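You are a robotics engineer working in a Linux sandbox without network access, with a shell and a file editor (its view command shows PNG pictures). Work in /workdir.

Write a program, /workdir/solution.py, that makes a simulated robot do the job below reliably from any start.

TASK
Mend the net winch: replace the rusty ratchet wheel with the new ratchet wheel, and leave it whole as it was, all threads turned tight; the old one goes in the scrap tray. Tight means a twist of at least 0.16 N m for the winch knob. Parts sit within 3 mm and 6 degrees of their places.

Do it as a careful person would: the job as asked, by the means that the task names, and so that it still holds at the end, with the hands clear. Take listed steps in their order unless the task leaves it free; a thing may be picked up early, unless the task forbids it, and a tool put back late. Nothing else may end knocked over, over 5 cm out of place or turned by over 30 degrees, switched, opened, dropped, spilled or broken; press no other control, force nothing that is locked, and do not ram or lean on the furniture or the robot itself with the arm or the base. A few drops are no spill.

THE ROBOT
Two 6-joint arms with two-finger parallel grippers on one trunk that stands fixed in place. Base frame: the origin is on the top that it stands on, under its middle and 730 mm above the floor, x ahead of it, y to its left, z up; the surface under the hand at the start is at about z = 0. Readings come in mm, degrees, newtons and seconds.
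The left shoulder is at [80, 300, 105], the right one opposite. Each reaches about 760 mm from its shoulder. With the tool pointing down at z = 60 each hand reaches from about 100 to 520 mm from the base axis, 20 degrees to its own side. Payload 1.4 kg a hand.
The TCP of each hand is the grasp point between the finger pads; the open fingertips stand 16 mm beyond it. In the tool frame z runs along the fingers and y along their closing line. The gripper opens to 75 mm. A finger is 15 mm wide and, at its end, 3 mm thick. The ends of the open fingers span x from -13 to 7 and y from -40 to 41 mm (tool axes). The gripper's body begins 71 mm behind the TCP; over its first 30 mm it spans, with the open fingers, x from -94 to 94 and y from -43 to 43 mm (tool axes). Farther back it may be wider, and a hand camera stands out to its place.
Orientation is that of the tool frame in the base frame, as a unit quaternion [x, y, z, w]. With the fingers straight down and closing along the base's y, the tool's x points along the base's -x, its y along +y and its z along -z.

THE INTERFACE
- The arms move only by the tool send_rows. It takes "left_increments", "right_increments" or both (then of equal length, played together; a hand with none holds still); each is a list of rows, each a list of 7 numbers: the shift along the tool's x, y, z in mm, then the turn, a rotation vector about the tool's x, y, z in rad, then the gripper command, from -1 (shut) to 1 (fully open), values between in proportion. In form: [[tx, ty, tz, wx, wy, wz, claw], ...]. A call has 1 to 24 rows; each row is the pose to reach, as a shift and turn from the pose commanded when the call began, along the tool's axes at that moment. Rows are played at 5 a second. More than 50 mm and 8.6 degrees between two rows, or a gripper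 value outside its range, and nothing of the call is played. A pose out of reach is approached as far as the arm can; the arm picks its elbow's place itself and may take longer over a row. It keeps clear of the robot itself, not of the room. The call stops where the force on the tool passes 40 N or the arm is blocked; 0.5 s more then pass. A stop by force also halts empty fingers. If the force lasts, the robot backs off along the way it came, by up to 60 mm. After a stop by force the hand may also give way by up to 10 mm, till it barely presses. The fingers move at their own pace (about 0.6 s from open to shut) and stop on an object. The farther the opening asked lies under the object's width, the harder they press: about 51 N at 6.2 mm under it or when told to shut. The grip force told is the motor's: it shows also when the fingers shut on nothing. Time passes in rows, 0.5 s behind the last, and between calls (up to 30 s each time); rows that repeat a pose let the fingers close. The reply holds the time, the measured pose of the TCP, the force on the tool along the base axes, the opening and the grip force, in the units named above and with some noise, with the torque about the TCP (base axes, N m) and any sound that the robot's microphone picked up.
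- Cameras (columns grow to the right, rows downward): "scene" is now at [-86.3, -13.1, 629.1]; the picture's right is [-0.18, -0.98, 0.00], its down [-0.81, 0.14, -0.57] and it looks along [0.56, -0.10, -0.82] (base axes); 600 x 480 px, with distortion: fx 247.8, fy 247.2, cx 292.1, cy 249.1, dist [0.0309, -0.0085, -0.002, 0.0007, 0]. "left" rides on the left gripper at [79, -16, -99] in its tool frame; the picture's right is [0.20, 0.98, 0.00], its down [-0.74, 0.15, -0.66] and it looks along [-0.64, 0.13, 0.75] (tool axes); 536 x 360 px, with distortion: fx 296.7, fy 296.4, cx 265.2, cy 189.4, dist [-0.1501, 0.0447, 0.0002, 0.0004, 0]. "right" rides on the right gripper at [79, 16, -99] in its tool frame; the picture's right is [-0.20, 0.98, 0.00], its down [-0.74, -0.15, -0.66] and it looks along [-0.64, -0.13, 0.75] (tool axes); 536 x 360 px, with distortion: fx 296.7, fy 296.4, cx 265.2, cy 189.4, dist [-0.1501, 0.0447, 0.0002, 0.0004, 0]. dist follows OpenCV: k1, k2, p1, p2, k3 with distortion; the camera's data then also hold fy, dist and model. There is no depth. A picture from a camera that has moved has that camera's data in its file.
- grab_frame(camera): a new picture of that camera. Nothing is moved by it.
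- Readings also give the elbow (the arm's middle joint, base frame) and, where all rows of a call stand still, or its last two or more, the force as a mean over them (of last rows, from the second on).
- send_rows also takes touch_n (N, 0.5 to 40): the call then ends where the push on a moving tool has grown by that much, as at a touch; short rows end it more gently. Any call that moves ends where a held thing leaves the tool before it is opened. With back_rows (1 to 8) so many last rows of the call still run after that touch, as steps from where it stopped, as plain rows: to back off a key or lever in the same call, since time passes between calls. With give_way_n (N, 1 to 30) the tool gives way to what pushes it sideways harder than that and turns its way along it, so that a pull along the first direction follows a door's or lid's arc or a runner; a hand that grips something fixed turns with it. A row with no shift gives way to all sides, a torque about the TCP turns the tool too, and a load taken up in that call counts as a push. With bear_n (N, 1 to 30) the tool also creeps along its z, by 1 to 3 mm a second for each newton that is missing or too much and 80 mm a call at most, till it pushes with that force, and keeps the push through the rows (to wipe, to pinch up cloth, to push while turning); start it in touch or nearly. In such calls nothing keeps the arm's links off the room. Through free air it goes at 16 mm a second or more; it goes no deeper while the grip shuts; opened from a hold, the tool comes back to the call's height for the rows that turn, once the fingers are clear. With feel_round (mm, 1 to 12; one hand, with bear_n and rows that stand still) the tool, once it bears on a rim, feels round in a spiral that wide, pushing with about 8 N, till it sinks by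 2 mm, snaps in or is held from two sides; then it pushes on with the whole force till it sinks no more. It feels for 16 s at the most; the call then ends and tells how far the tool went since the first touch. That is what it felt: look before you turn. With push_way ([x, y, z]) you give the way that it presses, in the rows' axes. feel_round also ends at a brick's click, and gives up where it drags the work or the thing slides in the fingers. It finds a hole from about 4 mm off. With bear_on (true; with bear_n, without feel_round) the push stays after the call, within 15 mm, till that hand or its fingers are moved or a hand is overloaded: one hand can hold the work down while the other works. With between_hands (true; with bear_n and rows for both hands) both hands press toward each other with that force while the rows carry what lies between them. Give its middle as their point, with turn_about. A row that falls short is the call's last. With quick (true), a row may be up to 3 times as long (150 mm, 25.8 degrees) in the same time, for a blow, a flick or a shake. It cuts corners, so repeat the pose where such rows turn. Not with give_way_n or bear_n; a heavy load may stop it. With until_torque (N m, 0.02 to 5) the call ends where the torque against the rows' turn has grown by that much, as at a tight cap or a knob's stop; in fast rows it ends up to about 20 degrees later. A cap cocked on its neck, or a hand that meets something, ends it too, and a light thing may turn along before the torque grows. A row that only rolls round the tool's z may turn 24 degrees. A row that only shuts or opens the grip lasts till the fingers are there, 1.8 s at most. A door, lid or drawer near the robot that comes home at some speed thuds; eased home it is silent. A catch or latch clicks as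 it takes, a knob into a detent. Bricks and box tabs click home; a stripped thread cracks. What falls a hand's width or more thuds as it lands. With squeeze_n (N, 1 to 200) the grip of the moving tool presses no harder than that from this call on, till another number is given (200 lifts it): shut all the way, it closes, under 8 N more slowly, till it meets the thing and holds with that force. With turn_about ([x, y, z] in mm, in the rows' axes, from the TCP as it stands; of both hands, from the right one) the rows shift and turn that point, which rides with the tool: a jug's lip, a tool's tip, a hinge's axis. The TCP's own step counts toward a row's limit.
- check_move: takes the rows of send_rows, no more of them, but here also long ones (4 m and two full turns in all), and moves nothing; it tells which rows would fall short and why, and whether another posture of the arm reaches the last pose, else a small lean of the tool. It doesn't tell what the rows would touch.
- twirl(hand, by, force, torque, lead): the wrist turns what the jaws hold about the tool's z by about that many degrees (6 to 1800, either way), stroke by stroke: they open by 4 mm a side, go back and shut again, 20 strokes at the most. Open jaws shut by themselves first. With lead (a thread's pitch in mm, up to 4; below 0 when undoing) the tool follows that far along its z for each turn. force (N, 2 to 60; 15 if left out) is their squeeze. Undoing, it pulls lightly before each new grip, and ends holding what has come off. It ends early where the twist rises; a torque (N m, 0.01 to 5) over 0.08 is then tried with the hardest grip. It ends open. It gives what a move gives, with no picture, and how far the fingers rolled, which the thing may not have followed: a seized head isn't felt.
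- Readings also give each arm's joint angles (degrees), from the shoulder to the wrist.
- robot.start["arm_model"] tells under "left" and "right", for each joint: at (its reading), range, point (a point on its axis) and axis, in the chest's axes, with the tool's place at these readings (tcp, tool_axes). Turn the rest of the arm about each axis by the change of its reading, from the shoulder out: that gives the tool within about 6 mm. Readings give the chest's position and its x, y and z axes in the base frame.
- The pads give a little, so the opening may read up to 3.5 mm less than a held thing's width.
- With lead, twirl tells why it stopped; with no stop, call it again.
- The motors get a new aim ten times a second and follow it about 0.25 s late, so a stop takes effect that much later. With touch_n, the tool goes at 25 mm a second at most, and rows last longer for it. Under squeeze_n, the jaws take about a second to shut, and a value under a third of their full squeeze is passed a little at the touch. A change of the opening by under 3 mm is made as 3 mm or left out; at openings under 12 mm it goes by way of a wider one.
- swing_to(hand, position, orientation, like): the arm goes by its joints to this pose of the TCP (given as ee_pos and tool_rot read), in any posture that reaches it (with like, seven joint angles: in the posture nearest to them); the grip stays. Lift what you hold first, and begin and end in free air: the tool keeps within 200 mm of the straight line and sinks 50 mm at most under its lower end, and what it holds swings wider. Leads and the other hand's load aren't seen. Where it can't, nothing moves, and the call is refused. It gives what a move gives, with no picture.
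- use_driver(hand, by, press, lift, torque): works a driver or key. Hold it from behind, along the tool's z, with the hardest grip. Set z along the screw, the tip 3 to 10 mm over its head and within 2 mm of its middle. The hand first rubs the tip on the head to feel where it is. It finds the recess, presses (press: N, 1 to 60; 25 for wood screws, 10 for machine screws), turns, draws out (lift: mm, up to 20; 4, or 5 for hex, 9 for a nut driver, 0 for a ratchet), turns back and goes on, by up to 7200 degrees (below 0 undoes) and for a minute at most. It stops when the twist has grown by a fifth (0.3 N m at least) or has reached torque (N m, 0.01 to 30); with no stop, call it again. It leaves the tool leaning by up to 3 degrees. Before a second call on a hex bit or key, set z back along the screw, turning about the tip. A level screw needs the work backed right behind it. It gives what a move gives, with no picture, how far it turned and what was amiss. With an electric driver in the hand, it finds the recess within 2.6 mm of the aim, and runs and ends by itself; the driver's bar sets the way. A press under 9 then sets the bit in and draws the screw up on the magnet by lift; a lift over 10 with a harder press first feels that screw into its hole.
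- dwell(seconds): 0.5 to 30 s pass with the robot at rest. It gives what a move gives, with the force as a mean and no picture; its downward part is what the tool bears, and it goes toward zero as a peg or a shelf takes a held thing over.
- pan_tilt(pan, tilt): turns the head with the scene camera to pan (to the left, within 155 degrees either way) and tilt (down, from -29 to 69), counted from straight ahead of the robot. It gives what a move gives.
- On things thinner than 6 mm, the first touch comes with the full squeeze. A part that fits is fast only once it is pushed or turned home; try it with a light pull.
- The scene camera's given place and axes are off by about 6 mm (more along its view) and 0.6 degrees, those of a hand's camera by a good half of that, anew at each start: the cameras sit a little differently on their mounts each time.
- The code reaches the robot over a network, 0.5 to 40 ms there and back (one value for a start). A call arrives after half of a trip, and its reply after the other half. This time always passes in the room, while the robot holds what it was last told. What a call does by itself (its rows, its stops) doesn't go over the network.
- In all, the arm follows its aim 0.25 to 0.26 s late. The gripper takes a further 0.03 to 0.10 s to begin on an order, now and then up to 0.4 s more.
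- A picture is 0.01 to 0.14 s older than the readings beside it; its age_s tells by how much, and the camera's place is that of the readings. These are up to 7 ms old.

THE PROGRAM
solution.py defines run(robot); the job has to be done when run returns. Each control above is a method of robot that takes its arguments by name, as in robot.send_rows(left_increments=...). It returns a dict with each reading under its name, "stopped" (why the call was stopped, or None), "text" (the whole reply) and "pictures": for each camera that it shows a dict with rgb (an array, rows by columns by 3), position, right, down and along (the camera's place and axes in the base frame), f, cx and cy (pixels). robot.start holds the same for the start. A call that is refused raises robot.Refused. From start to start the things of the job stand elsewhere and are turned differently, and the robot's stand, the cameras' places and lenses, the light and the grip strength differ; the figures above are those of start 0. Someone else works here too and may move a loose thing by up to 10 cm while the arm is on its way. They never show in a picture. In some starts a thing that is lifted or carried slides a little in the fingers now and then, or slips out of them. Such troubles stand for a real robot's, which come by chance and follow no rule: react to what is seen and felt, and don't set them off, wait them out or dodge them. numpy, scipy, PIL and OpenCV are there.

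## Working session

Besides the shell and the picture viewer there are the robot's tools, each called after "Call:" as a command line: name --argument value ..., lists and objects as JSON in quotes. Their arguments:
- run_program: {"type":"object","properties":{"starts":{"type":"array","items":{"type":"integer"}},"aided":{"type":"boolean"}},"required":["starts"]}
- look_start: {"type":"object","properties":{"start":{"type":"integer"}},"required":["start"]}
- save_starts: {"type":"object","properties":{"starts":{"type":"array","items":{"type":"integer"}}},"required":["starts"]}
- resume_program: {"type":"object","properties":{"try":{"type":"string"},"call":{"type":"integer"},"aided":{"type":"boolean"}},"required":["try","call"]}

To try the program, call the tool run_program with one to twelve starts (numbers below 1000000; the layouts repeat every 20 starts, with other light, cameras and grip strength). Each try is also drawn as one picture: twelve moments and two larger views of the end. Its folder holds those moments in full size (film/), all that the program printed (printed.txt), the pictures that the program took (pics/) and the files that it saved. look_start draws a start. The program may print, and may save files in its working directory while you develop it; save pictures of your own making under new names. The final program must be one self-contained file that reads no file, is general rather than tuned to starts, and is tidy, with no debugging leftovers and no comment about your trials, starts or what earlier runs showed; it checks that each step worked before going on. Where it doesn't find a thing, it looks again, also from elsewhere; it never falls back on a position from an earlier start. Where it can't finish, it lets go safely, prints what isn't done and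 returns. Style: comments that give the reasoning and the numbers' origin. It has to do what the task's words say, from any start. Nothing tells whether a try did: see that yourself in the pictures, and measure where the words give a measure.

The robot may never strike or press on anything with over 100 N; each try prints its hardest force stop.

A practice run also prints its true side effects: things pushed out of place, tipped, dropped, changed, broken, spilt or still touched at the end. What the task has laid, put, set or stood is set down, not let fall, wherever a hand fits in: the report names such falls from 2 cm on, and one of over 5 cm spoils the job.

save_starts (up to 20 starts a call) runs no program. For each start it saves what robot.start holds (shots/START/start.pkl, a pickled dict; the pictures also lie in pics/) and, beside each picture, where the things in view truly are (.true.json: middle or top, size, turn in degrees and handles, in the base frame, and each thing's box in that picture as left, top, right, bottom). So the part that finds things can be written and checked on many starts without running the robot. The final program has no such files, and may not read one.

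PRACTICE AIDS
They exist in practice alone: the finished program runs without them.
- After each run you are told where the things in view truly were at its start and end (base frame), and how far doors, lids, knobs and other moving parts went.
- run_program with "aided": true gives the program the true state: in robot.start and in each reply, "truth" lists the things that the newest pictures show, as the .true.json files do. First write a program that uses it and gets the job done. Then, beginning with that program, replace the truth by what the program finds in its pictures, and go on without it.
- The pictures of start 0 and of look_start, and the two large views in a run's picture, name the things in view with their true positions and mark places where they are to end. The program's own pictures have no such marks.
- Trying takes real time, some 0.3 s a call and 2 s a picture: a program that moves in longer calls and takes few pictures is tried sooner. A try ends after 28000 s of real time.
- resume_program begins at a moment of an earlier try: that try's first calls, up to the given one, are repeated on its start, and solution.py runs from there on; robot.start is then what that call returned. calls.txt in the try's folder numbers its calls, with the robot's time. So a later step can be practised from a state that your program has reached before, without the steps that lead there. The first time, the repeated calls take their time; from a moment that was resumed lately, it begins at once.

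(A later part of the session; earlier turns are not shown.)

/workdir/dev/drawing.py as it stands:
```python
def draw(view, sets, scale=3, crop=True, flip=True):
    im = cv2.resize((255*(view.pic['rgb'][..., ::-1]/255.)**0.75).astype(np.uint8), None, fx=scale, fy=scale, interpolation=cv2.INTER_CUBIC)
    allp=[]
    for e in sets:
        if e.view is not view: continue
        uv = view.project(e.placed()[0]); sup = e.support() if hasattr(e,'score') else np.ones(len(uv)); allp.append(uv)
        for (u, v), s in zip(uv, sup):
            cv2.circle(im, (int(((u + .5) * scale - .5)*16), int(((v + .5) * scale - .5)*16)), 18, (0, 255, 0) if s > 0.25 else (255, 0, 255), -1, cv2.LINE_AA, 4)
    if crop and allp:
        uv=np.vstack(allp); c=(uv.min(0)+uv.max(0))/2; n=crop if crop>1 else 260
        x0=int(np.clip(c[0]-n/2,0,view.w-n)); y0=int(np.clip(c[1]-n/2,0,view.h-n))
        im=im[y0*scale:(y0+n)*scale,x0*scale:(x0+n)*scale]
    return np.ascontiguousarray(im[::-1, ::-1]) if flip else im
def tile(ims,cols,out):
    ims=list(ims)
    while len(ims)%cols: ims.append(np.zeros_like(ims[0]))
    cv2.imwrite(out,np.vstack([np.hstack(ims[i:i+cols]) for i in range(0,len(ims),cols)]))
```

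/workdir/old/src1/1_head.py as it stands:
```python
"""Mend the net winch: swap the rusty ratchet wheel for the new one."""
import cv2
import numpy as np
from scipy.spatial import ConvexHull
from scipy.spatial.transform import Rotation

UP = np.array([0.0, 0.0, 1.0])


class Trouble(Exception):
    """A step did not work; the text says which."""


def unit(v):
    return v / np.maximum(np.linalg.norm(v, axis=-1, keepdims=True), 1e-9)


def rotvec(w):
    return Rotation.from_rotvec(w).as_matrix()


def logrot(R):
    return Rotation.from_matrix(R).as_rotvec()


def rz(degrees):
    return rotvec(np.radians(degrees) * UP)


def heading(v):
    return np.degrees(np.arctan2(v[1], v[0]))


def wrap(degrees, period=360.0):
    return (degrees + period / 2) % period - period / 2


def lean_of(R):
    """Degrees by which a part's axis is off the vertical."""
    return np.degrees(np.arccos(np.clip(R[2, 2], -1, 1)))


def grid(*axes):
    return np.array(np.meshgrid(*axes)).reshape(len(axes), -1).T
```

```bash
cd /workdir; ls; ls src dev runs; wc -l src/*; cat src/1_head.py src/2_vision.py
```

```text
__pycache__
dev
old
pics
runs
shots
solution.py
src
start0
dev:
Df.pkl
Df2.pkl
Dw.pkl
__pycache__
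base.py
build.sh
common.py
drawing.py
e1.py
e2.py
e3.py
hooks.py
kin.py
lib.py
looks0.pkl
m.py
models.py
mont.py
shapefit.py
t1.py
t2.py
t3.py
t4.py
t5.py
t6.py
t7.py
t8.py
t9.py
views4.pkl
vis.py
x1.py
x2.py
x3.py

runs:
002_start1
003_start0
004_start0
005_start0
006_start0
007_start0
008_start0
009_start0

src:
1_head.py
2_vision.py
3_shapes.py
4_arm.py
   97 src/1_head.py
  331 src/2_vision.py
  101 src/3_shapes.py
  271 src/4_arm.py
  800 total
"""Mend the net winch: swap the rusty ratchet wheel for the new one.

The winch is a stack on an upright shaft: ratchet wheel, drum, crank, knob. The knob is unscrewed and
put aside, the drum is lifted off with the crank riding on it, the wheels are swapped, and all goes
back in reverse. The bores have 0.6 mm of play and the arms' readings are several millimetres off, so
models of the parts are fitted to the hand cameras' pictures before each grasp and each fit.
Lengths are in mm, angles in degrees, forces in N.
"""
import cv2
import numpy as np
from scipy.linalg import block_diag
from scipy.spatial import ConvexHull
from scipy.spatial.transform import Rotation

UP = np.array([0.0, 0.0, 1.0])


class Trouble(Exception):
    """A step did not work; the text says which."""


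def unit(v):
    return v / np.maximum(np.linalg.norm(v, axis=-1, keepdims=True), 1e-9)


def rotvec(w):
    return Rotation.from_rotvec(w).as_matrix()


def logrot(R):
    return Rotation.from_matrix(R).as_rotvec()


def rz(degrees):
    c, s = np.cos(np.radians(degrees)), np.sin(np.radians(degrees))
    return np.array([[c, -s, 0], [s, c, 0], [0, 0, 1]])


def ahead(degrees):
    return rz(degrees)[:, 0]


def heading(v):
    return np.degrees(np.arctan2(v[1], v[0]))


def wrap(degrees, period=360.0):
    return (degrees + period / 2) % period - period / 2


def lean_of(R):
    """Degrees by which a part's axis is off the vertical."""
    return np.degrees(np.arccos(np.clip(R[2, 2], -1, 1)))


def apart(a, b):
    """Level distance between points."""
    return np.linalg.norm((a - b)[..., :2], axis=-1)


def grid(*axes):
    return np.array(np.meshgrid(*axes)).reshape(len(axes), -1).T


def square(reach, step):
    """Level shifts on a grid round zero."""
    axis = np.arange(-(reach // step), reach // step + 1) * step
    return grid(axis, axis, [0.0])


def doubt(mm, degrees):
    """Covariance of a pose from the expected size of its errors, single numbers or one per axis."""
    return np.diag(np.r_[np.ones(3) * mm, np.ones(3) * np.radians(degrees)] ** 2)


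class Pose:
    """A place and axes, in the base frame or riding on another pose."""

    def __init__(self, p=(0, 0, 0), R=np.eye(3), parent=None):
        self.p, self.R, self.parent = np.array(p, float), np.array(R, float), parent

    def world(self):
        if self.parent is None:
            return self.p, self.R
        p, R = self.parent.world()
        return p + R @ self.p, R @ self.R

    def chain(self):
        return [self] + (self.parent.chain() if self.parent else [])

    def ride_on(self, parent):
        """Change the parent and stay in place."""
        p, R = self.world()
        origin, axes = parent.world() if parent else (np.zeros(3), np.eye(3))
        self.p, self.R, self.parent = (p - origin) @ axes, axes.T @ R, parent


# ---------------------------------------------------------------- solids, and fitting them to pictures

# Typical picture colours. Only the direction of the step between two of them is used, so light and
# colour cast matter little. Bare steel mirrors its surroundings and has no colour to expect.
COLOURS = dict(blue=(58, 82, 135), board=(112, 124, 122), wood=(205, 165, 115), rust=(112, 74, 58),
               black=(45, 45, 45), strap=(165, 163, 150), red=(185, 45, 38), finger=(56, 54, 52),
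               screw=(95, 95, 95), brass=(120, 100, 50), bright=(150, 150, 152), steel=None)

# A solid tells where rays hit it, and gives points on the edges that an eye may see: each with the
# edge's direction and the outward side. Its weight is the trust in those edges; 0 only hides others.


def along(a, b, step):
    m = max(1, int(np.linalg.norm(b - a) / step))
    return a + np.outer((np.arange(m) + 0.5) / m, b - a), np.tile(unit(b - a), (m, 1))


def nonzero(x):
    return np.where(np.abs(x) < 1e-9, 1e-9, x)


class Round:
    """An upright cylinder, or with r1 a cone; rims tells whether its lower and upper rim show."""

    def __init__(self, r, z0, z1, colour, at=(0, 0), r1=None, weight=1.0, rims=(1, 1)):
        self.r0, self.r1, self.z0, self.z1 = r, r if r1 is None else r1, z0, z1
        self.colour, self.at, self.weight, self.rims = colour, np.array([*at, 0.0]), weight, rims
        self.slope = (self.r1 - self.r0) / (z1 - z0)
        self.centre = self.at + [0, 0, (z0 + z1) / 2]
        self.size = np.hypot(max(self.r0, self.r1), (z1 - z0) / 2)

    def hit(self, o, d):
        o, k = o - self.at, self.slope
        r = self.r0 + k * (o[2] - self.z0)
        a = d[:, 0] ** 2 + d[:, 1] ** 2 - (k * d[:, 2]) ** 2
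        b = d[:, :2] @ o[:2] - r * k * d[:, 2]
        disc = b * b - a * (o[:2] @ o[:2] - r * r)
        t = (-b - np.sqrt(np.maximum(disc, 0))) / nonzero(a)
        z = o[2] + t * d[:, 2]
        best = np.where((disc > 0) & (t > 0) & (z >= self.z0) & (z <= self.z1), t, np.inf)
        for z, r in ((self.z0, self.r0), (self.z1, self.r1)):
            t = (z - o[2]) / nonzero(d[:, 2])
            inside = (t > 0) & (np.linalg.norm(o[:2] + t[:, None] * d[:, :2], axis=1) <= r)
            best = np.where(inside, np.minimum(t, best), best)
        return best

    def edges(self, eye, step):
        out, e, k = [], eye - self.at, self.slope
        for z, r, shows in zip((self.z0, self.z1), (self.r0, self.r1), self.rims):
            if shows:
                a = np.linspace(0, 2 * np.pi, max(12, int(2 * np.pi * r / step)), endpoint=False)
                n = np.c_[np.cos(a), np.sin(a), 0 * a]
                out.append((self.at + r * n + z * UP, np.cross(UP, n), n))
        c = (self.r0 + k * (e[2] - self.z0)) / max(np.hypot(e[0], e[1]), 1e-6)
        if self.z1 - self.z0 > 2.5 and abs(c) < 1:
            for side in (-1, 1):
                n = ahead(heading(e) + side * np.degrees(np.arccos(c)))
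                P, T = along(self.at + self.r0 * n + self.z0 * UP, self.at + self.r1 * n + self.z1 * UP, step)
                out.append((P, T, np.tile(n, (len(P), 1))))
        return out


class Prism:
    """An upright prism on an anticlockwise outline; with a fillet its edges show only in outline."""

    def __init__(self, corners, z0, z1, colour, weight=1.0, fillet=0.0, rims=(1, 1)):
        self.a = np.array(corners, float)
        self.e = np.roll(self.a, -1, 0) - self.a
        self.n = unit(np.c_[self.e[:, 1], -self.e[:, 0], 0 * self.e[:, 0]])
        self.z0, self.z1, self.colour, self.weight, self.fillet, self.rims = z0, z1, colour, weight, fillet, rims
        self.centre = np.r_[self.a.mean(0), (z0 + z1) / 2]
        self.size = np.hypot(np.linalg.norm(self.a - self.centre[:2], axis=1).max(), (z1 - z0) / 2)

    def hit(self, o, d):
        rel = self.a - o[:2]
        den = nonzero(np.outer(d[:, 0], self.e[:, 1]) - np.outer(d[:, 1], self.e[:, 0]))
        t = (rel[:, 0] * self.e[:, 1] - rel[:, 1] * self.e[:, 0]) / den
        u = (np.outer(d[:, 1], rel[:, 0]) - np.outer(d[:, 0], rel[:, 1])) / den
        crosses = (u >= 0) & (u < 1)
        z = o[2] + t * d[:, 2:]
        best = np.where(crosses & (t > 0) & (z >= self.z0) & (z <= self.z1), t, np.inf).min(1)
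        for z in (self.z0, self.z1):
            tz = (z - o[2]) / nonzero(d[:, 2])
            inside = (tz > 0) & ((crosses & (t > tz[:, None])).sum(1) % 2 == 1)
            best = np.where(inside, np.minimum(tz, best), best)
        return best

    def edges(self, eye, step):
        out = []
        for i, (a, e, n) in enumerate(zip(self.a, self.e, self.n)):
            facing = (eye[:2] - a) @ n[:2] > 0
            for z, up, shows in zip((self.z0, self.z1), (-1, 1), self.rims):
                outline = facing != ((eye[2] - z) * up > 0)
                if shows and (outline or facing and not self.fillet):
                    P, T = along(np.r_[a, z], np.r_[a + e, z], step)
                    if self.fillet:
                        m = unit(np.cross(T, P - eye))
                        P = P + self.fillet * (m * np.sign(m @ (n + up * UP))[:, None] - n - up * UP)
                    out.append((P, T, np.tile(n, (len(P), 1))))
            if self.z1 - self.z0 > 4 and not self.fillet:
                P, T = along(np.r_[a, self.z0], np.r_[a, self.z1], step)
                out.append((P, T, np.tile(unit(n + self.n[i - 1]), (len(P), 1))))
        return out


class Hull:
    """The convex hull of some corners, of which only the outline shows."""

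    def __init__(self, corners, colour, weight=1.0):
        self.v, self.colour, self.weight = np.array(corners, float), colour, weight
        self.hull = ConvexHull(self.v)
        self.centre = self.v.mean(0)
        self.size = np.linalg.norm(self.v - self.centre, axis=1).max()

    def hit(self, o, d):
        eq = self.hull.equations
        den = nonzero(d @ eq[:, :3].T)
        t = -(eq[:, :3] @ o + eq[:, 3]) / den
        near, far = np.where(den < 0, t, -np.inf).max(1), np.where(den > 0, t, np.inf).min(1)
        return np.where((near < far) & (near > 0), near, np.inf)

    def edges(self, eye, step):
        eq, out = self.hull.equations, []
        seen = eq[:, :3] @ eye + eq[:, 3] > 0
        for i in np.flatnonzero(seen):
            for k, j in enumerate(self.hull.neighbors[i]):
                if not seen[j]:
                    P, T = along(*self.v[np.delete(self.hull.simplices[i], k)], step)
                    out.append((P, T, np.tile(unit(eq[i, :3] + eq[j, :3]), (len(P), 1))))
        return out


class Body:
    def __init__(self, solids, pose, name=''):
        self.solids, self.pose, self.name = solids, pose, name

    def at(self):
        return self.pose.world()[0]

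    def yaw(self):
        return heading(self.pose.world()[1][:, 0])


def cast(bodies, eye, d):
    """Distance along each ray to the first solid, and that solid's number."""
    best, which, k = np.full(len(d), np.inf), np.full(len(d), -1), 0
    for body in bodies:
        p, R = body.pose.world()
        o, local = (eye - p) @ R, d @ R
        for s in body.solids:
            c = s.centre - o
            near = np.flatnonzero(c @ c - np.maximum(local @ c, 0) ** 2 <= s.size ** 2)
            if len(near):
                t = s.hit(o, local[near])
                closer = t < best[near]
                best[near[closer]], which[near[closer]] = t[closer], k
            k += 1
    return best, which


def camera_pose(pic):
    axes = np.c_[pic['right'], pic['down'], pic['along']]
    return Pose(pic['position'], Rotation.from_matrix(axes).as_matrix())


class View:
    """A picture and the pose of its camera."""

    def __init__(self, pic, pose):
        self.pic, self.pose, self.f = pic, pose, pic['f']
        self.rgb = cv2.GaussianBlur(pic['rgb'].astype(np.float32), (0, 0), 0.6)
        self.h, self.w = self.rgb.shape[:2]

    def eye(self):
        return self.pose.world()[0]

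    def project(self, X):
        p, R = self.pose.world()
        c = (X - p) @ R
        z = np.maximum(c[..., 2], 1e-3)
        x, y = np.clip(c[..., 0] / z, -2, 2), np.clip(c[..., 1] / z, -2, 2)
        k1, k2, p1, p2, k3 = self.pic.get('dist', np.zeros(5))
        r2 = x * x + y * y
        g = 1 + r2 * (k1 + r2 * (k2 + r2 * k3))
        u, v = x * g + 2 * p1 * x * y + p2 * (r2 + 2 * x * x), y * g + p1 * (r2 + 2 * y * y) + 2 * p2 * x * y
        return np.stack([self.pic['cx'] + self.f * u, self.pic['cy'] + self.pic.get('fy', self.f) * v], -1)

    def inside(self, uv, margin=3):
        return np.all((uv >= margin) & (uv < np.array([self.w, self.h]) - margin), axis=-1)

    def sample(self, uv):
        flat = uv.reshape(len(uv), -1, 2).astype(np.float32)
        colours = cv2.remap(self.rgb, flat, None, cv2.INTER_LINEAR, borderMode=cv2.BORDER_REPLICATE)
        return colours.reshape(*uv.shape[:-1], 3)


def tone(logstep):
    """A step in log colour with most of its brightness taken out, since shadows change that."""
    return logstep - 0.6 * logstep.mean(-1, keepdims=True)


class Edges:
    """The points of a body's edges that a view can see, some px pixels apart."""

    def __init__(self, view, body, scene, px=4.0):
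        self.view, self.body = view, body
        eye, (p, R) = view.eye(), body.pose.world()
        local = (eye - p) @ R
        solids = [s for b in scene for s in b.solids]
        first = sum(len(b.solids) for b in scene[:scene.index(body)])
        pieces = [(*e, np.full(len(e[0]), first + k)) for k, s in enumerate(body.solids) if s.weight
                  for e in s.edges(local, px * np.linalg.norm(local - s.centre) / view.f)]
        P, T, N, own = (np.concatenate(x) for x in zip(*pieces))
        keep = view.inside(view.project(P @ R.T + p))
        P, T, N, own = P[keep], T[keep], N[keep], own[keep]
        X = P @ R.T + p
        dist = np.linalg.norm(X - eye, axis=1)
        across = np.cross(T @ R.T, unit(X - eye))
        M = unit(across) * (dist / view.f)[:, None]  # one pixel across the edge
        # Three rays a point: is it hidden, and what lies on either side of it?
        t, which = cast(scene, eye, unit(np.vstack([X + 0.3 * N @ R.T, X + 1.5 * M, X - 1.5 * M]) - eye))
        _, plus, minus = which.reshape(3, -1)
        keep = (t[:len(X)] > dist - 1.2) & ((plus == own) | (minus == own)) & (np.linalg.norm(across, axis=1) > 0.25)
        logs = np.log(np.array([COLOURS[s.colour] or (np.nan,) * 3 for s in solids] + [(np.nan,) * 3]) + 10.0)
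        step = tone(logs[plus] - logs[minus])
        size = np.linalg.norm(step, axis=1)
        # Between like colours an edge shows only on shiny metal.
        keep &= ~(size < 0.1) | np.array([s.colour in ('steel', 'bright') for s in solids])[own]
        self.known, self.step = (size >= 0.1)[keep], np.nan_to_num(unit(step))[keep]
        self.weight = (np.array([s.weight for s in solids])[own] * np.where(size < 0.1, 0.5, 1))[keep]
        self.P, self.T, self.M = P[keep], T[keep], (M @ R)[keep]

    def placed(self):
        p, R = self.body.pose.world()
        return self.P @ R.T + p, self.M @ R.T, self.T @ R.T

    def strength(self, step, colour):
        """How well colour steps (per pixel, across the edge) match the expected ones: 0 to 1."""
        g = tone(step / (colour + 10))
        size = np.linalg.norm(g, axis=-1) + 1e-6
        match = np.maximum((g * self.step[:, None]).sum(-1), 0) / size
        # Steps of 3.5 % a pixel stand clear of the cameras' grain.
        return size ** 2 / (size ** 2 + 0.035 ** 2) * np.where(self.known[:, None], match ** 2, 0.6)

    def measure(self, reach):
        """Look so many pixels across every edge point for the three likeliest colour steps."""
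        X, M, T = self.placed()
        uv = self.view.project(X)
        across, lengthwise = self.view.project(X + M) - uv, unit(self.view.project(X + 0.1 * T) - uv)
        s = np.arange(-reach - 1.5, reach + 1.6, 0.5)
        at = uv[:, None] + s[:, None] * across[:, None]
        profile = sum(self.view.sample(at + k * lengthwise[:, None]) for k in (-1.3, 0, 1.3)) / 3
        step = (profile[:, 4:] + profile[:, 3:-1] - profile[:, 1:-3] - profile[:, :-4]) / 3
        score = self.strength(step, profile[:, 2:-2]) * self.view.inside(at[:, 2:-2], 1)
        size = np.linalg.norm(step, axis=-1)
        a, b, c = size[:, :-2], size[:, 1:-1], size[:, 2:]
        score = score[:, 1:-1] * ((b > a) & (b >= c))
        where = s[3:-3] + 0.25 * (a - c) / np.minimum(a - 2 * b + c, -1e-6)  # the top of a parabola
        top = np.argsort(-score, axis=1)[:, :3]
        self.score = np.take_along_axis(score, top, 1)
        self.where = np.where(self.score > 0, np.take_along_axis(where, top, 1), 0)
        p, R = self.view.pose.world()
        self.X0, self.M0 = (X - p) @ R, M @ R / (M * M).sum(1, keepdims=True)

    def offsets(self):
        """Pixels from the model's edges, as the poses now stand, to the steps found; points; pixels per mm."""
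        p, R = self.view.pose.world()
        X = self.placed()[0]
        c = (X - p) @ R
        depth = np.linalg.norm(c, axis=1) / np.linalg.norm(self.X0, axis=1)
        return self.where - (((c - self.X0) * self.M0).sum(1) / depth)[:, None], X, self.M0 @ R.T / depth[:, None]

    def support(self):
        """For each point, how surely the picture has its edge within a pixel."""
        return (self.score * np.exp(-0.5 * self.offsets()[0] ** 2)).max(1)


def fit(targets, scene, free, reaches=(8, 5, 3), expected=None):
    """Move the free poses till the edges of the targets [(view, body)] lie on the pictures' colour steps.

    free gives each pose's covariance round where it is expected (by default where it stands).
    Returns the edges and the poses' covariances after the fit.
    """
    poses = list(free)
    expected = [(expected or {}).get(q, (q.p, q.R)) for q in poses]
    prior = np.linalg.inv(block_diag(*free.values()))
    for reach in reaches:
        sets = [e for e in (Edges(view, body, scene) for view, body in targets) if len(e.P)]
        for e in sets:
            e.measure(reach)
        # Gauss-Newton; each point leans on the steps near it, and ever nearer ones as the fit closes in.
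        for width in np.geomspace(reach / 2, max(reach / 4.5, 0.7), 6):
            H = prior.copy()
            g = prior @ np.concatenate([np.r_[p - q.p, logrot(R @ q.R.T)] for q, (p, R) in zip(poses, expected)])
            for e in sets:
                r, X, M = e.offsets()
                w = e.score * np.exp(-0.5 * (r / width) ** 2)
                w = w / (w.sum(1, keepdims=True) + 0.25) * e.weight[:, None] / (2.0 * width) ** 2
                J = np.zeros((len(X), len(poses), 6))
                for sign, chain in ((1, e.body.pose.chain()), (-1, e.view.pose.chain())):
                    for q in filter(free.__contains__, chain):
                        axes = q.parent.world()[1] if q.parent else np.eye(3)
                        J[:, poses.index(q)] += sign * np.c_[M @ axes, np.cross(X - q.world()[0], M) @ axes]
                J = J.reshape(len(X), -1)
                H += J.T @ (J * w.sum(1)[:, None])
                g += J.T @ (w * r).sum(1)
            for q, d in zip(poses, np.linalg.solve(H, g).reshape(-1, 6)):
                q.p, q.R = q.p + d[:3], rotvec(d[3:]) @ q.R
    C = np.linalg.inv(H)
    return sets, {q: C[6 * k:6 * k + 6, 6 * k:6 * k + 6] for k, q in enumerate(poses)}


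def support(sets, *bodies):
    """Mean support of those bodies' edges; a body that is barely in view gets little."""
    found = [e.support() for e in sets if e.body in bodies]
    return sum(s.sum() for s in found) / max(sum(len(s) for s in found), 25)


def search(view, bodies, scene, shifts, px=6.0, width=1.5):
    """For each shift of the bodies, how well their edges meet colour steps that wide in pixels."""
    total, weight = np.zeros(len(shifts)), 1e-9
    for e in (Edges(view, body, scene, px) for body in bodies):
        if len(e.P):
            X, M, _ = e.placed()
            a, b = (view.project((X + side * width * M)[:, None] + shifts) for side in (-1, 1))
            ca, cb = view.sample(a), view.sample(b)
            total += e.weight @ (e.strength((cb - ca) / 3, (ca + cb) / 2) * view.inside(a))
            weight += e.weight.sum()
    return total / weight
```

```bash
cd /workdir; cat src/3_shapes.py; cat dev/hooks.py dev/build.sh dev/lib.py
```

```text
# ---------------------------------------------------------------- the things of the job

# All sizes were measured by fitting these shapes to pictures from several sides.
BOARD_TOP, TRAY_FLOOR, SHAFT_TOP = 11.0, 4.0, 131.0
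TIP = np.array([0.5, 0.0, 16.0])  # between the fingertips, in the tool frame


def rect(x0, x1, y0, y1):
    return [(x0, y0), (x1, y0), (x1, y1), (x0, y1)]


def plate_shape():
    """Origin under the shaft, x towards the pawl: plate, feet, screws, pawl and shaft."""
    pawl = [(52.5, -35.4), (65.5, -36.4), (66.7, 1.4), (59.5, 12.8)]
    return [Prism(rect(-60, 100, -50, 50), 21, 26.4, 'blue', fillet=1.5, rims=(0, 1)),
            *[Prism(rect(-58, 98, y - 6, y + 6), BOARD_TOP, 21, 'blue', weight=0) for y in (-42, 42)],
            *[Round(4.7, 26.4, 27.3, 'screw', (x, y), rims=(0, 1)) for x in (-50, 90) for y in (-40, 40)],
            Prism(pawl, 40.5, 40.8, 'bright', weight=0.5, rims=(0, 1)),
            Round(5.0, 26.4, SHAFT_TOP, 'steel')]


def tray_shape():
    corners = [rz(90 * k) @ ((half - 11) * np.array([1, 1, 0]) + 11 * ahead(a)) + z * UP
               for half, z in ((61.2, 0), (62.5, 28)) for k in range(4) for a in (0, 30, 60, 90)]
    return [Hull(corners, 'red')]


def wheel_shape(disc, hub):
    """Sixteen saw teeth, the square hub and the dark mouth of its bore."""
    teeth = [r * ahead(22.5 * k + 1.2)[:2] for k in range(16) for r in (34.5, 40.0)]
    return [Prism(teeth, 0, 6, disc), Prism(rect(-10.5, 10.5, -10.5, 10.5), 6, 20.8, hub),
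            Round(5.6, 20.8, 20.9, 'black', rims=(0, 1))]


def drum_shape():
    return [Round(27.5, 0, 6, 'black'), Round(26.85, 6, 49.7, 'strap', rims=(1, 0)), Round(27.5, 49.7, 54.4, 'black')]


def crank_shape():
    arm = [(20, -9), *[(83.5, 0) + 9 * ahead(a)[:2] for a in range(-90, 91, 30)], (20, 9)]
    return [Round(22.9, 0, 20, 'steel'), Prism(arm, 0, 4.6, 'steel'),
            Round(5.5, 4.6, 29.4, 'red', (83.5, 0), 10.6, rims=(1, 0)),
            Round(10.6, 29.4, 41.4, 'red', (83.5, 0), 9.05, rims=(0, 1))]


def knob_shape():
    return [Round(17.45, 1.2, 13.9, 'black'), Round(6.8, 13.9, 14.1, 'brass', rims=(0, 1))]


# Sections of the two finger wedges: tool z, then x of the near and far side, y of the inner and outer.
FINGERS = (((16.0, 7.0, -5.0, -0.6, 2.9), (-8.6, 7.1, -25.9, 0.9, 7.0),
            (-52.3, 7.4, -62.9, 3.5, 25.4), (-61, 7.4, -70.3, 4.0, 25.8)),
           ((16.8, 5.9, -6.5, 0.1, 3.4), (-5.7, 5.6, -24.6, 0.4, 7.0),
            (-46.9, 4.9, -57.9, 1.0, 24.0), (-61, 4.7, -69.2, 1.2, 24.7)))


def hand_shape(opening, mirror):
    """Rail and motor, which only hide things, and the fingers; the left hand mirrors the right."""
    solids = [Prism(rect(-50, 12, -95, 95), -85, -61, 'finger', weight=0),
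              Round(36, -190, -85, 'finger', (-12, 0), weight=0)]
    for sections, way in zip(FINGERS, (mirror, -mirror)):
        rings = [[(x, way * (opening / 2 + y), z) for x in (near, far) for y in (inner, outer)]
                 for z, near, far, inner, outer in sections]
        solids += [Hull(rings[0] + rings[1], 'finger'), Hull(rings[1] + rings[2] + rings[3], 'finger')]
    return solids


def hand_balls(opening, mirror):
    """Balls (x, y, z, radius) that wrap the fingers, the rail, the motor and the camera."""
    fingers = [(x, side * (opening / 2 + y), z, r) for side in (-1, 1)
               for x, y, z, r in ((0, 1, 11, 8), (-7, 3, -5, 16), (-18, 7, -28, 25), (-45, 12, -55, 26))]
    rail = [(-15, y, -78, 30) for y in (-72, -36, 0, 36, 72)]
    return np.array(fingers + rail + [(-8, 0, -125, 42), (-8, 0, -180, 45), (86, 16 * mirror, -104, 30)])


class Part(Body):
    """A thing that can be moved, with what the job needs to know of it.

    seat: height of its foot on the shaft.   bore: height of its bore's mouth above its foot.
    width: across the grip.   low: height of the fingers' lowest corner above its foot.
    depth: how far above the fingertips the pads should bear.   tilts: of the tool, best first.
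    period: the turn after which it looks the same, 0 if it is round.
    weight, centre: what the arm has to carry, and where; measured from the arm's sag.
    """

    def __init__(self, name, solids, radius, period, seat=0.0, bore=0.0, width=0.0, low=0.0, depth=0.0, tilts=(),
                 weight=0.0, centre=(0, 0, 0)):
        super().__init__(solids, Pose(), name)
        self.radius, self.period, self.seat, self.bore = radius, period, seat, bore
        self.width, self.low, self.depth, self.tilts = width, low, depth, tilts
        self.weight, self.centre = weight, np.array(centre, float)
        self.place = None  # None while not found, else 'shaft', 'drum', 'hand', 'loose' or 'tray'
        # Points on its edges and middles, for keeping clear of it.
        self.points = np.vstack([e[0] for s in solids for e in s.edges(np.array([1.0, 2.0, 5000.0]), 14)]
                                + [s.centre for s in solids])

    def cloud(self):
        p, R = self.pose.world()
        return self.points @ R.T + p



# ---------------- development hooks ----------------
import pickle, time, os, sys, traceback, copy
np.set_printoptions(suppress=True, linewidth=220, precision=2)
exec(open('/workdir/dev/drawing.py').read())
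class Spy:
    def __init__(s, robot):
        s._r, s.start, s.Refused, s.log, s.n, s.truth = robot, robot.start, robot.Refused, [], 0, robot.start.get('truth')
        s.clock=0
    def __getattr__(s, name):
        if name.startswith('__'): raise AttributeError(name)
        def call(**kw):
            r = getattr(s._r, name)(**kw); s.n += 1
            s.clock=r.get('clock',s.clock)
            if r.get('truth'): s.truth = r['truth']
            s.log.append((s.n, name, kw, {k: v for k, v in r.items() if k not in ('text', 'pictures')}))
            if r.get('stopped'): print('   [%d] STOP' % s.n, r['stopped'])
            for k, v in r.items():
                if name != 'check_move' and k not in BASEKEYS and 'mean force' not in k and 'allow a turn' not in k: print('   [%d] NOTE' % s.n, k, ':', v)
            return r
        return call
BASEKEYS = set('stopped text taken truth pictures clock'.split()) | {s + k for s in ('left_', 'right_') for k in ('ee_pos', 'tool_rot', 'force', 'wrist_torque', 'opening', 'grip_force', 'joint angles', 'elbow')} | {'chest position', 'chest axes', 'head pan, tilt'}
def tr(name):
    for t in SPY.truth or []:
        if t['name'] == name: return t
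def trs(*names):
    return ' '.join('%s:%s/%s/%s' % (n.split()[-1 if n[0] in 'ws' else 0], t['centre'], t['yaw'], t['tilt']) for n in names for t in [tr(n)] if t)
def show(h, tag='', tip=None, R=None):
    e = '' if tip is None else ' err %s rot %s' % (h.tip() - tip, np.degrees(logrot(h.tool.R @ R.T)))
    print('[%d %.0fs] %s %s tip %s%s aim-q %s F %s T %s open %.1f/%.0f' % (SPY.n, SPY.clock, tag, h.side, h.tip(), e, h.aim - h.q, h.reply[h.side + '_force'], h.reply[h.side + '_wrist_torque'], h.opening, h.squeeze))
def snap(tag, view, sets, **kw):
    cv2.imwrite('dbg_%04d_%s.jpg' % (SPY.n, tag), draw(view, sets, 2, crop=False, flip=view.w < 590, **kw))
def checkpoint(job, tag):
    with open('ck_%s.pkl' % tag, 'wb') as f:
        p = pickle.Pickler(f); p.persistent_id = lambda o: 'robot' if isinstance(o, Spy) else ('cls:' + o.__name__ if isinstance(o, type) and o.__name__ in globals() and globals()[o.__name__] is o and o.__module__ == Hand.__module__ else None)
        p.dump((SPY.n, job))
    print('CHECKPOINT', tag, 'call', SPY.n)
def restore(path):
    with open(path, 'rb') as f:
        u = pickle.Unpickler(f); u.persistent_load = lambda i: SPY if i == 'robot' else globals()[i[4:]]
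        SPY.n, job = u.load()
    return job
def run(robot):
    global SPY
    SPY = Spy(robot); t0 = time.time()
    try:
        main(SPY)
    except Exception:
        traceback.print_exc(file=sys.stdout)
    finally:
        pickle.dump(SPY.log, open('log.pkl', 'wb')); print('real time %.0f s, cpu %.0f s, calls %d' % (time.time() - t0, time.process_time(), SPY.n))
#!/bin/bash
cd /workdir; cat src/[1-9]_*.py dev/hooks.py "$@" > solution.py; python3 -m py_compile solution.py
import glob,pickle,sys,time,os,json
for f in sorted(glob.glob('/workdir/src/[1-9]_*.py')): exec(compile(open(f).read(),f,'exec'))
exec(open('/workdir/dev/drawing.py').read())
np.set_printoptions(suppress=True,linewidth=220,precision=2)
```

```bash
cd /workdir; cat src/4_arm.py
```

```text
# ---------------------------------------------------------------- the arms

JOINTS = [0, 1, 3, 4, 5, 6]  # of the seven readings, the third is a dummy
# Measured on free moves: degrees by which each joint trails its aim, and N mm it takes per radian of that.
FRICTION = np.array([0.35, 0.65, 0.7, 0.75, 0.5, 0.55])
STIFFNESS = np.array([80.0, 80, 80, 10, 10, 10]) * 1000
# Expected errors of the readings: the joints' zeros, their bending (degrees per 100 mm of lever), a shift
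# of the whole arm against the bench as the scene camera saw it, and a shift of the tool on the wrist.
ERRORS = np.array([1.5, 1.2, 1.5, 4, 2.5, 2.5, 0, 0.1, 0.15, 0.5, 0.5, 0, 9, 9, 5, 1.5, 1.5, 2])
# What may change from look to look through the joints' play.
DRIFT = np.array([0.08, 0.1, 0.1, 0.25, 0.25, 0.25, 0, 0, 0, 0, 0, 0, 0.3, 0.3, 0.3, 0, 0, 0])


def pointing(yaw, tilt):
    """Tool axes with the fingers tilted outward along a heading and closing level."""
    return rz(yaw) @ rotvec([0, np.radians(180 - tilt), 0])


class Kinematics:
    """The arm as its readings have it."""

    def __init__(self, start, side):
        model = {key: np.array(value) for key, value in start['arm_model'][side].items()}
        chest, axes = np.array(start['chest position']), np.array(start['chest axes'])
        self.at, self.limits = model['at'][JOINTS], model['range'][JOINTS]
        self.points, self.axes = chest + model['point'][JOINTS] @ axes, unit(model['axis'][JOINTS] @ axes)
        self.tcp, self.R = chest + model['tcp'] @ axes, Rotation.from_matrix((model['tool_axes'] @ axes).T).as_matrix()

    def chain(self, q):
        """A point on each joint's axis, those axes, and the tool's place and axes."""
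        R, t, points, axes = np.eye(3), np.zeros(3), [], []
        for point, axis, turn in zip(self.points, self.axes, rotvec(self.axes * np.radians(q - self.at)[:, None])):
            points.append(R @ point + t)
            axes.append(R @ axis)
            t, R = t + R @ (point - turn @ point), R @ turn
        return np.array(points), np.array(axes), R @ self.tcp + t, R @ self.R

    def forward(self, q):
        """Tool place, tool axes and the Jacobian (per radian)."""
        points, axes, p, R = self.chain(q)
        return p, R, np.vstack([np.cross(axes, p - points).T, axes.T])

    def inverse(self, p, R, q):
        """Joint angles near q for a tool pose, and the Jacobian there; None if there are none."""
        scale = np.array([1, 1, 1, 200, 200, 200])
        for _ in range(20):
            p1, R1, J = self.forward(q)
            error, A = scale * np.r_[p - p1, logrot(R @ R1.T)], scale[:, None] * J
            if np.linalg.norm(error) < 0.02:
                return q, J
            step = np.linalg.solve(A.T @ A + 4 * np.eye(6), A.T @ error)
            q = q + np.degrees(step * min(1, 0.5 / np.abs(step).max()))
        return None

    def margin(self, q):
        return min((q - self.limits[:, 0]).min(), (self.limits[:, 1] - q).min())


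class Hand:
    """An arm, moved by joint aims. Poses given to it are true ones: a Kalman filter learns from each look
    how the readings err, and the aims lead by the joints' friction and by the sag under a load."""

    def __init__(self, robot, side):
        self.robot, self.side, self.mirror = robot, side, 1 if side == 'right' else -1
        self.kin = Kinematics(robot.start, side)
        self.errors, self.looks = np.zeros(len(ERRORS)), 0
        self.sag, self.drag, self.way = np.zeros(6), FRICTION.copy(), np.zeros(6)
        self.claw, self.load, self.tool = 1.0, None, Pose()
        self.read(robot.start)
        self.aim, self.home = self.q.copy(), self.q.copy()
        # Degrees at the joints come with only millimetres at the fingertips: a shift of the arm offsets them.
        mix = np.eye(len(ERRORS))
        mix[12:15, :12] = -self.sensitivity()[:3, :12]
        self.unsure = mix @ np.diag(ERRORS ** 2) @ mix.T
        self.camera = camera_pose(robot.start['pictures'][side])
        self.camera.ride_on(self.tool)

    def true_pose(self, q):
        e = self.errors
        lever = self.kin.forward(q + e[:6])[2][2] / 100
        p, R, J = self.kin.forward(q + e[:6] + e[6:12] * lever)
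        return p + e[12:15] + R @ e[15:], R, J

    def solve(self, tip, R, near=None, margin=3.0):
        """Joint readings that truly put the fingertips there, so many degrees from their ends; or None."""
        e = self.errors
        if near is None:
            near = self.home + [self.bearing(tip), -20, 30, -20, 0, 0]
            near[5] = wrap(near[0] - heading(R[:, 1]) + 90)
        found = self.kin.inverse(tip - R @ (TIP + e[15:]) - e[12:15], R, near + e[:6])
        if found is not None:
            q = found[0] - e[:6] - e[6:12] * found[1][2] / 100
            if self.kin.margin(q) >= margin:
                return q
        return None

    def read(self, reply):
        self.reply = reply
        q = np.array(reply[self.side + '_joint angles'])[JOINTS]
        R = Rotation.from_quat(reply[self.side + '_tool_rot']).as_matrix()
        exact = self.kin.inverse(np.array(reply[self.side + '_ee_pos']), R, q)
        self.q, self.opening = q if exact is None else exact[0], reply[self.side + '_opening']
        self.tool.p, self.tool.R, self.J = self.true_pose(self.q)
        self.body = Body(hand_shape(self.opening, self.mirror), self.tool)

    def sensitivity(self):
        """How the true tool pose changes with each of the errors."""
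        J = np.radians(self.J)
        return np.hstack([J, J * self.J[2] / 100, np.eye(6, 3), np.eye(6, 3) @ self.tool.R])

    def before_look(self):
        """Covariance of the tool's pose as it is known without the coming picture."""
        self.unsure = self.unsure + np.diag(DRIFT ** 2)
        H = self.sensitivity()
        return H @ self.unsure @ H.T

    def after_look(self, covariance):
        """Learn from the tool pose that a fit has left behind."""
        p, R, H = self.tool.p, self.tool.R, self.sensitivity()
        before = H @ self.unsure @ H.T
        gain = self.unsure @ H.T @ np.linalg.inv(before)
        for _ in range(3):
            p1, R1, _ = self.true_pose(self.q)
            self.errors = self.errors + gain @ np.r_[p - p1, logrot(R @ R1.T)]
        self.unsure = self.unsure - gain @ (before - covariance) @ gain.T
        self.looks += 1

    def links(self):
        """Upper arm and forearm as rods, which hide things from the cameras."""
        points, rods = self.kin.chain(self.q)[0], []
        for a, b, radius in ((points[0] * [1, 1, 0], points[1], 50), (points[1], points[2], 48),
                             (points[2], points[3], 62), (points[3], points[5], 45)):
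            z = unit(b - a)
            x = unit(np.cross(z, [0.3, 1, 0.2]))
            rod = Round(radius, -20, np.linalg.norm(b - a) + 30, 'steel', weight=0)
            rods.append(Body([rod], Pose(a, np.c_[x, np.cross(z, x), z])))
        return rods

    def balls(self, q):
        """Middles and radii of the balls round the hand at these joint readings."""
        p, R, _ = self.true_pose(q)
        balls = hand_balls(max(self.opening, 37.5 * (self.claw + 1)), self.mirror)
        return balls[:, :3] @ R.T + p, balls[:, 3]

    def bearing(self, p):
        return heading(p - self.kin.points[0])

    def tip(self):
        return self.tool.p + self.tool.R @ TIP

    def carrying_to(self, p, yaw):
        """Fingertip place and tool axes that stand the load upright with its foot at p."""
        R = rz(yaw) @ self.load.pose.R.T
        return p + R @ (TIP - self.load.pose.p), R

    def line(self, *stops, pace=25.0, start=None):
        """Joint path on straight lines through the stops (fingertip place, tool axes), pace mm a row."""
        path = [self.q if start is None else start]
        p0, R0, _ = self.true_pose(path[0])
        p0 = p0 + R0 @ TIP
        for p1, R1 in stops:
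            w = logrot(R0.T @ R1)
            n = int(max(np.linalg.norm(p1 - p0) / pace, np.degrees(np.linalg.norm(w)) / min(7.0, pace / 2))) + 1
            for k in np.arange(1, n + 1) / n:
                path.append(self.solve(p0 + k * (p1 - p0), R0 @ rotvec(k * w), path[-1], margin=0))
                if path[-1] is None:
                    raise Trouble(f'the {self.side} hand cannot reach {np.round(p1)}')
            p0, R0 = p1, R1
        return path[1:]

    def rows(self, steps):
        p0, R0, _ = self.kin.forward(self.aim)
        poses = [(*self.kin.forward(q)[:2], claw) for q, claw in steps]
        return {self.side + '_increments': [np.r_[(p - p0) @ R0, logrot(R0.T @ R), c].tolist() for p, R, c in poses]}

    def allows(self, path):
        """Whether the robot would follow this path without meeting itself."""
        some = path[::-(len(path) // 24 + 1)][::-1]
        try:
            return 'short' not in self.robot.check_move(**self.rows([(q, self.claw) for q in some]))['text']
        except self.robot.Refused:
            return False

    def send(self, aims, claws=None, **options):
        """Play joint aims as rows, split up where they pass a row's limits; False if the robot stopped them."""
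        limit, steps, last = 2.9 if options.get('quick') else 0.97, [], self.aim
        for aim, claw in zip(aims, claws or [self.claw] * len(aims)):
            aim = np.clip(aim, self.kin.limits[:, 0] + 0.3, self.kin.limits[:, 1] - 0.3)
            (p0, R0, _), (p1, R1, _) = self.kin.forward(last), self.kin.forward(aim)
            size = max(np.linalg.norm(p1 - p0) / 50, np.degrees(np.linalg.norm(logrot(R0.T @ R1))) / 8.6)
            steps += [(q, claw) for q in np.linspace(last, aim, int(size / limit) + 2)[1:]]
            last = aim
        for first in range(0, len(steps), 24):
            reply = self.robot.send_rows(**self.rows(steps[first:first + 24]), **options)
            self.aim, self.claw = steps[first:first + 24][-1]
            self.read(reply)
            if reply['stopped'] or any('out of reach' in key for key in reply):
                self.aim, self.way = self.q.copy(), np.zeros(6)
                return False
        return True

    def strain(self, q, push):
        """Degrees by which the aims must lie beyond q to carry the load and push with that force."""
        _, R, J = self.kin.forward(q + self.errors[:6])
        wrench = np.r_[push, np.cross(R @ TIP, push)].astype(float)
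        if self.load:
            lift, pose = self.load.weight * UP, self.load.pose
            wrench += np.r_[lift, np.cross(R @ (pose.p + pose.R @ self.load.centre), lift)]
        return self.sag + np.degrees(J.T @ wrench / STIFFNESS)

    def lead(self, path, push=(0, 0, 0)):
        """Aims that run ahead of the path by each joint's friction."""
        aims, turned = [], self.q
        for q in path:
            moved = np.abs(q - turned) > 0.1
            self.way, turned = np.where(moved, np.sign(q - turned), self.way), np.where(moved, q, turned)
            aims.append(q + self.strain(q, push) + self.way * self.drag)
        return aims

    def follow(self, path, free=True, push=(0, 0, 0), **options):
        """Run along a joint path. In free air, what it misses the end by trims the sag and the friction."""
        before, aims = self.q, self.lead(path, push)
        done = self.send(aims + aims[-1:], **options)
        if done and free:
            miss = np.clip(path[-1] - self.q, -1.5, 1.5) * (np.abs(self.q - before) > 0.4)
            self.sag = self.sag + 0.35 * miss
            self.drag = np.clip(self.drag + 0.15 * self.way * miss, 0.5 * FRICTION, 2 * FRICTION)
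        return done

    def move(self, *stops, pace=25.0, **options):
        return self.follow(self.line(*stops, pace=pace), **options)

    def nudge(self, tip, R, point=TIP):
        """One small step that brings a point of the tool closer to where that pose has it.

        A joint that starts to move jumps by some 0.15 degrees, so of all choices of joints to move
        the one is taken that is likely to end best. Sideways errors count most.
        """
        p, R1, J = self.true_pose(self.q)
        J[:3] += np.cross(J[3:].T, R1 @ point).T
        scale = np.array([1, 1, 0.4, 30, 30, 25])
        error = scale * np.r_[tip + R @ (point - TIP) - p - R1 @ point, logrot(R @ R1.T)]
        J, choices = np.radians(J) * scale[:, None], []
        for use in grid(*[(False, True)] * 6)[1:]:
            step = np.zeros(6)
            step[use] = np.linalg.lstsq(J[:, use], error, rcond=None)[0]
            choices.append((np.sum((error - J @ step) ** 2) + np.sum((0.15 * J[:, use]) ** 2), step))
        step = min(choices, key=lambda choice: choice[0])[1]
        way = np.sign(step)
        fresh = self.q + step + self.strain(self.q, (0, 0, 0)) + way * self.drag
        further = np.where(way == self.way, self.aim + 0.7 * step, fresh)
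        aim = np.where(way == 0, self.aim, way * np.maximum(way * fresh, way * further))
        self.way = np.where(way == 0, self.way, way)
        self.send([aim, aim])

    def relax(self):
        """Aim at where the arm is, so that it neither pushes nor springs away."""
        self.way = np.zeros(6)
        self.send([self.q + self.strain(self.q, (0, 0, 0))])

    def set_opening(self, mm, **options):
        self.send([self.aim], [claw_for(mm)], **options)

    def picture(self):
        return View(self.robot.grab_frame(camera=self.side)['pictures'][self.side], self.camera)


def claw_for(opening):
    return float(np.clip(opening / 37.5 - 1, -1, 1))
```

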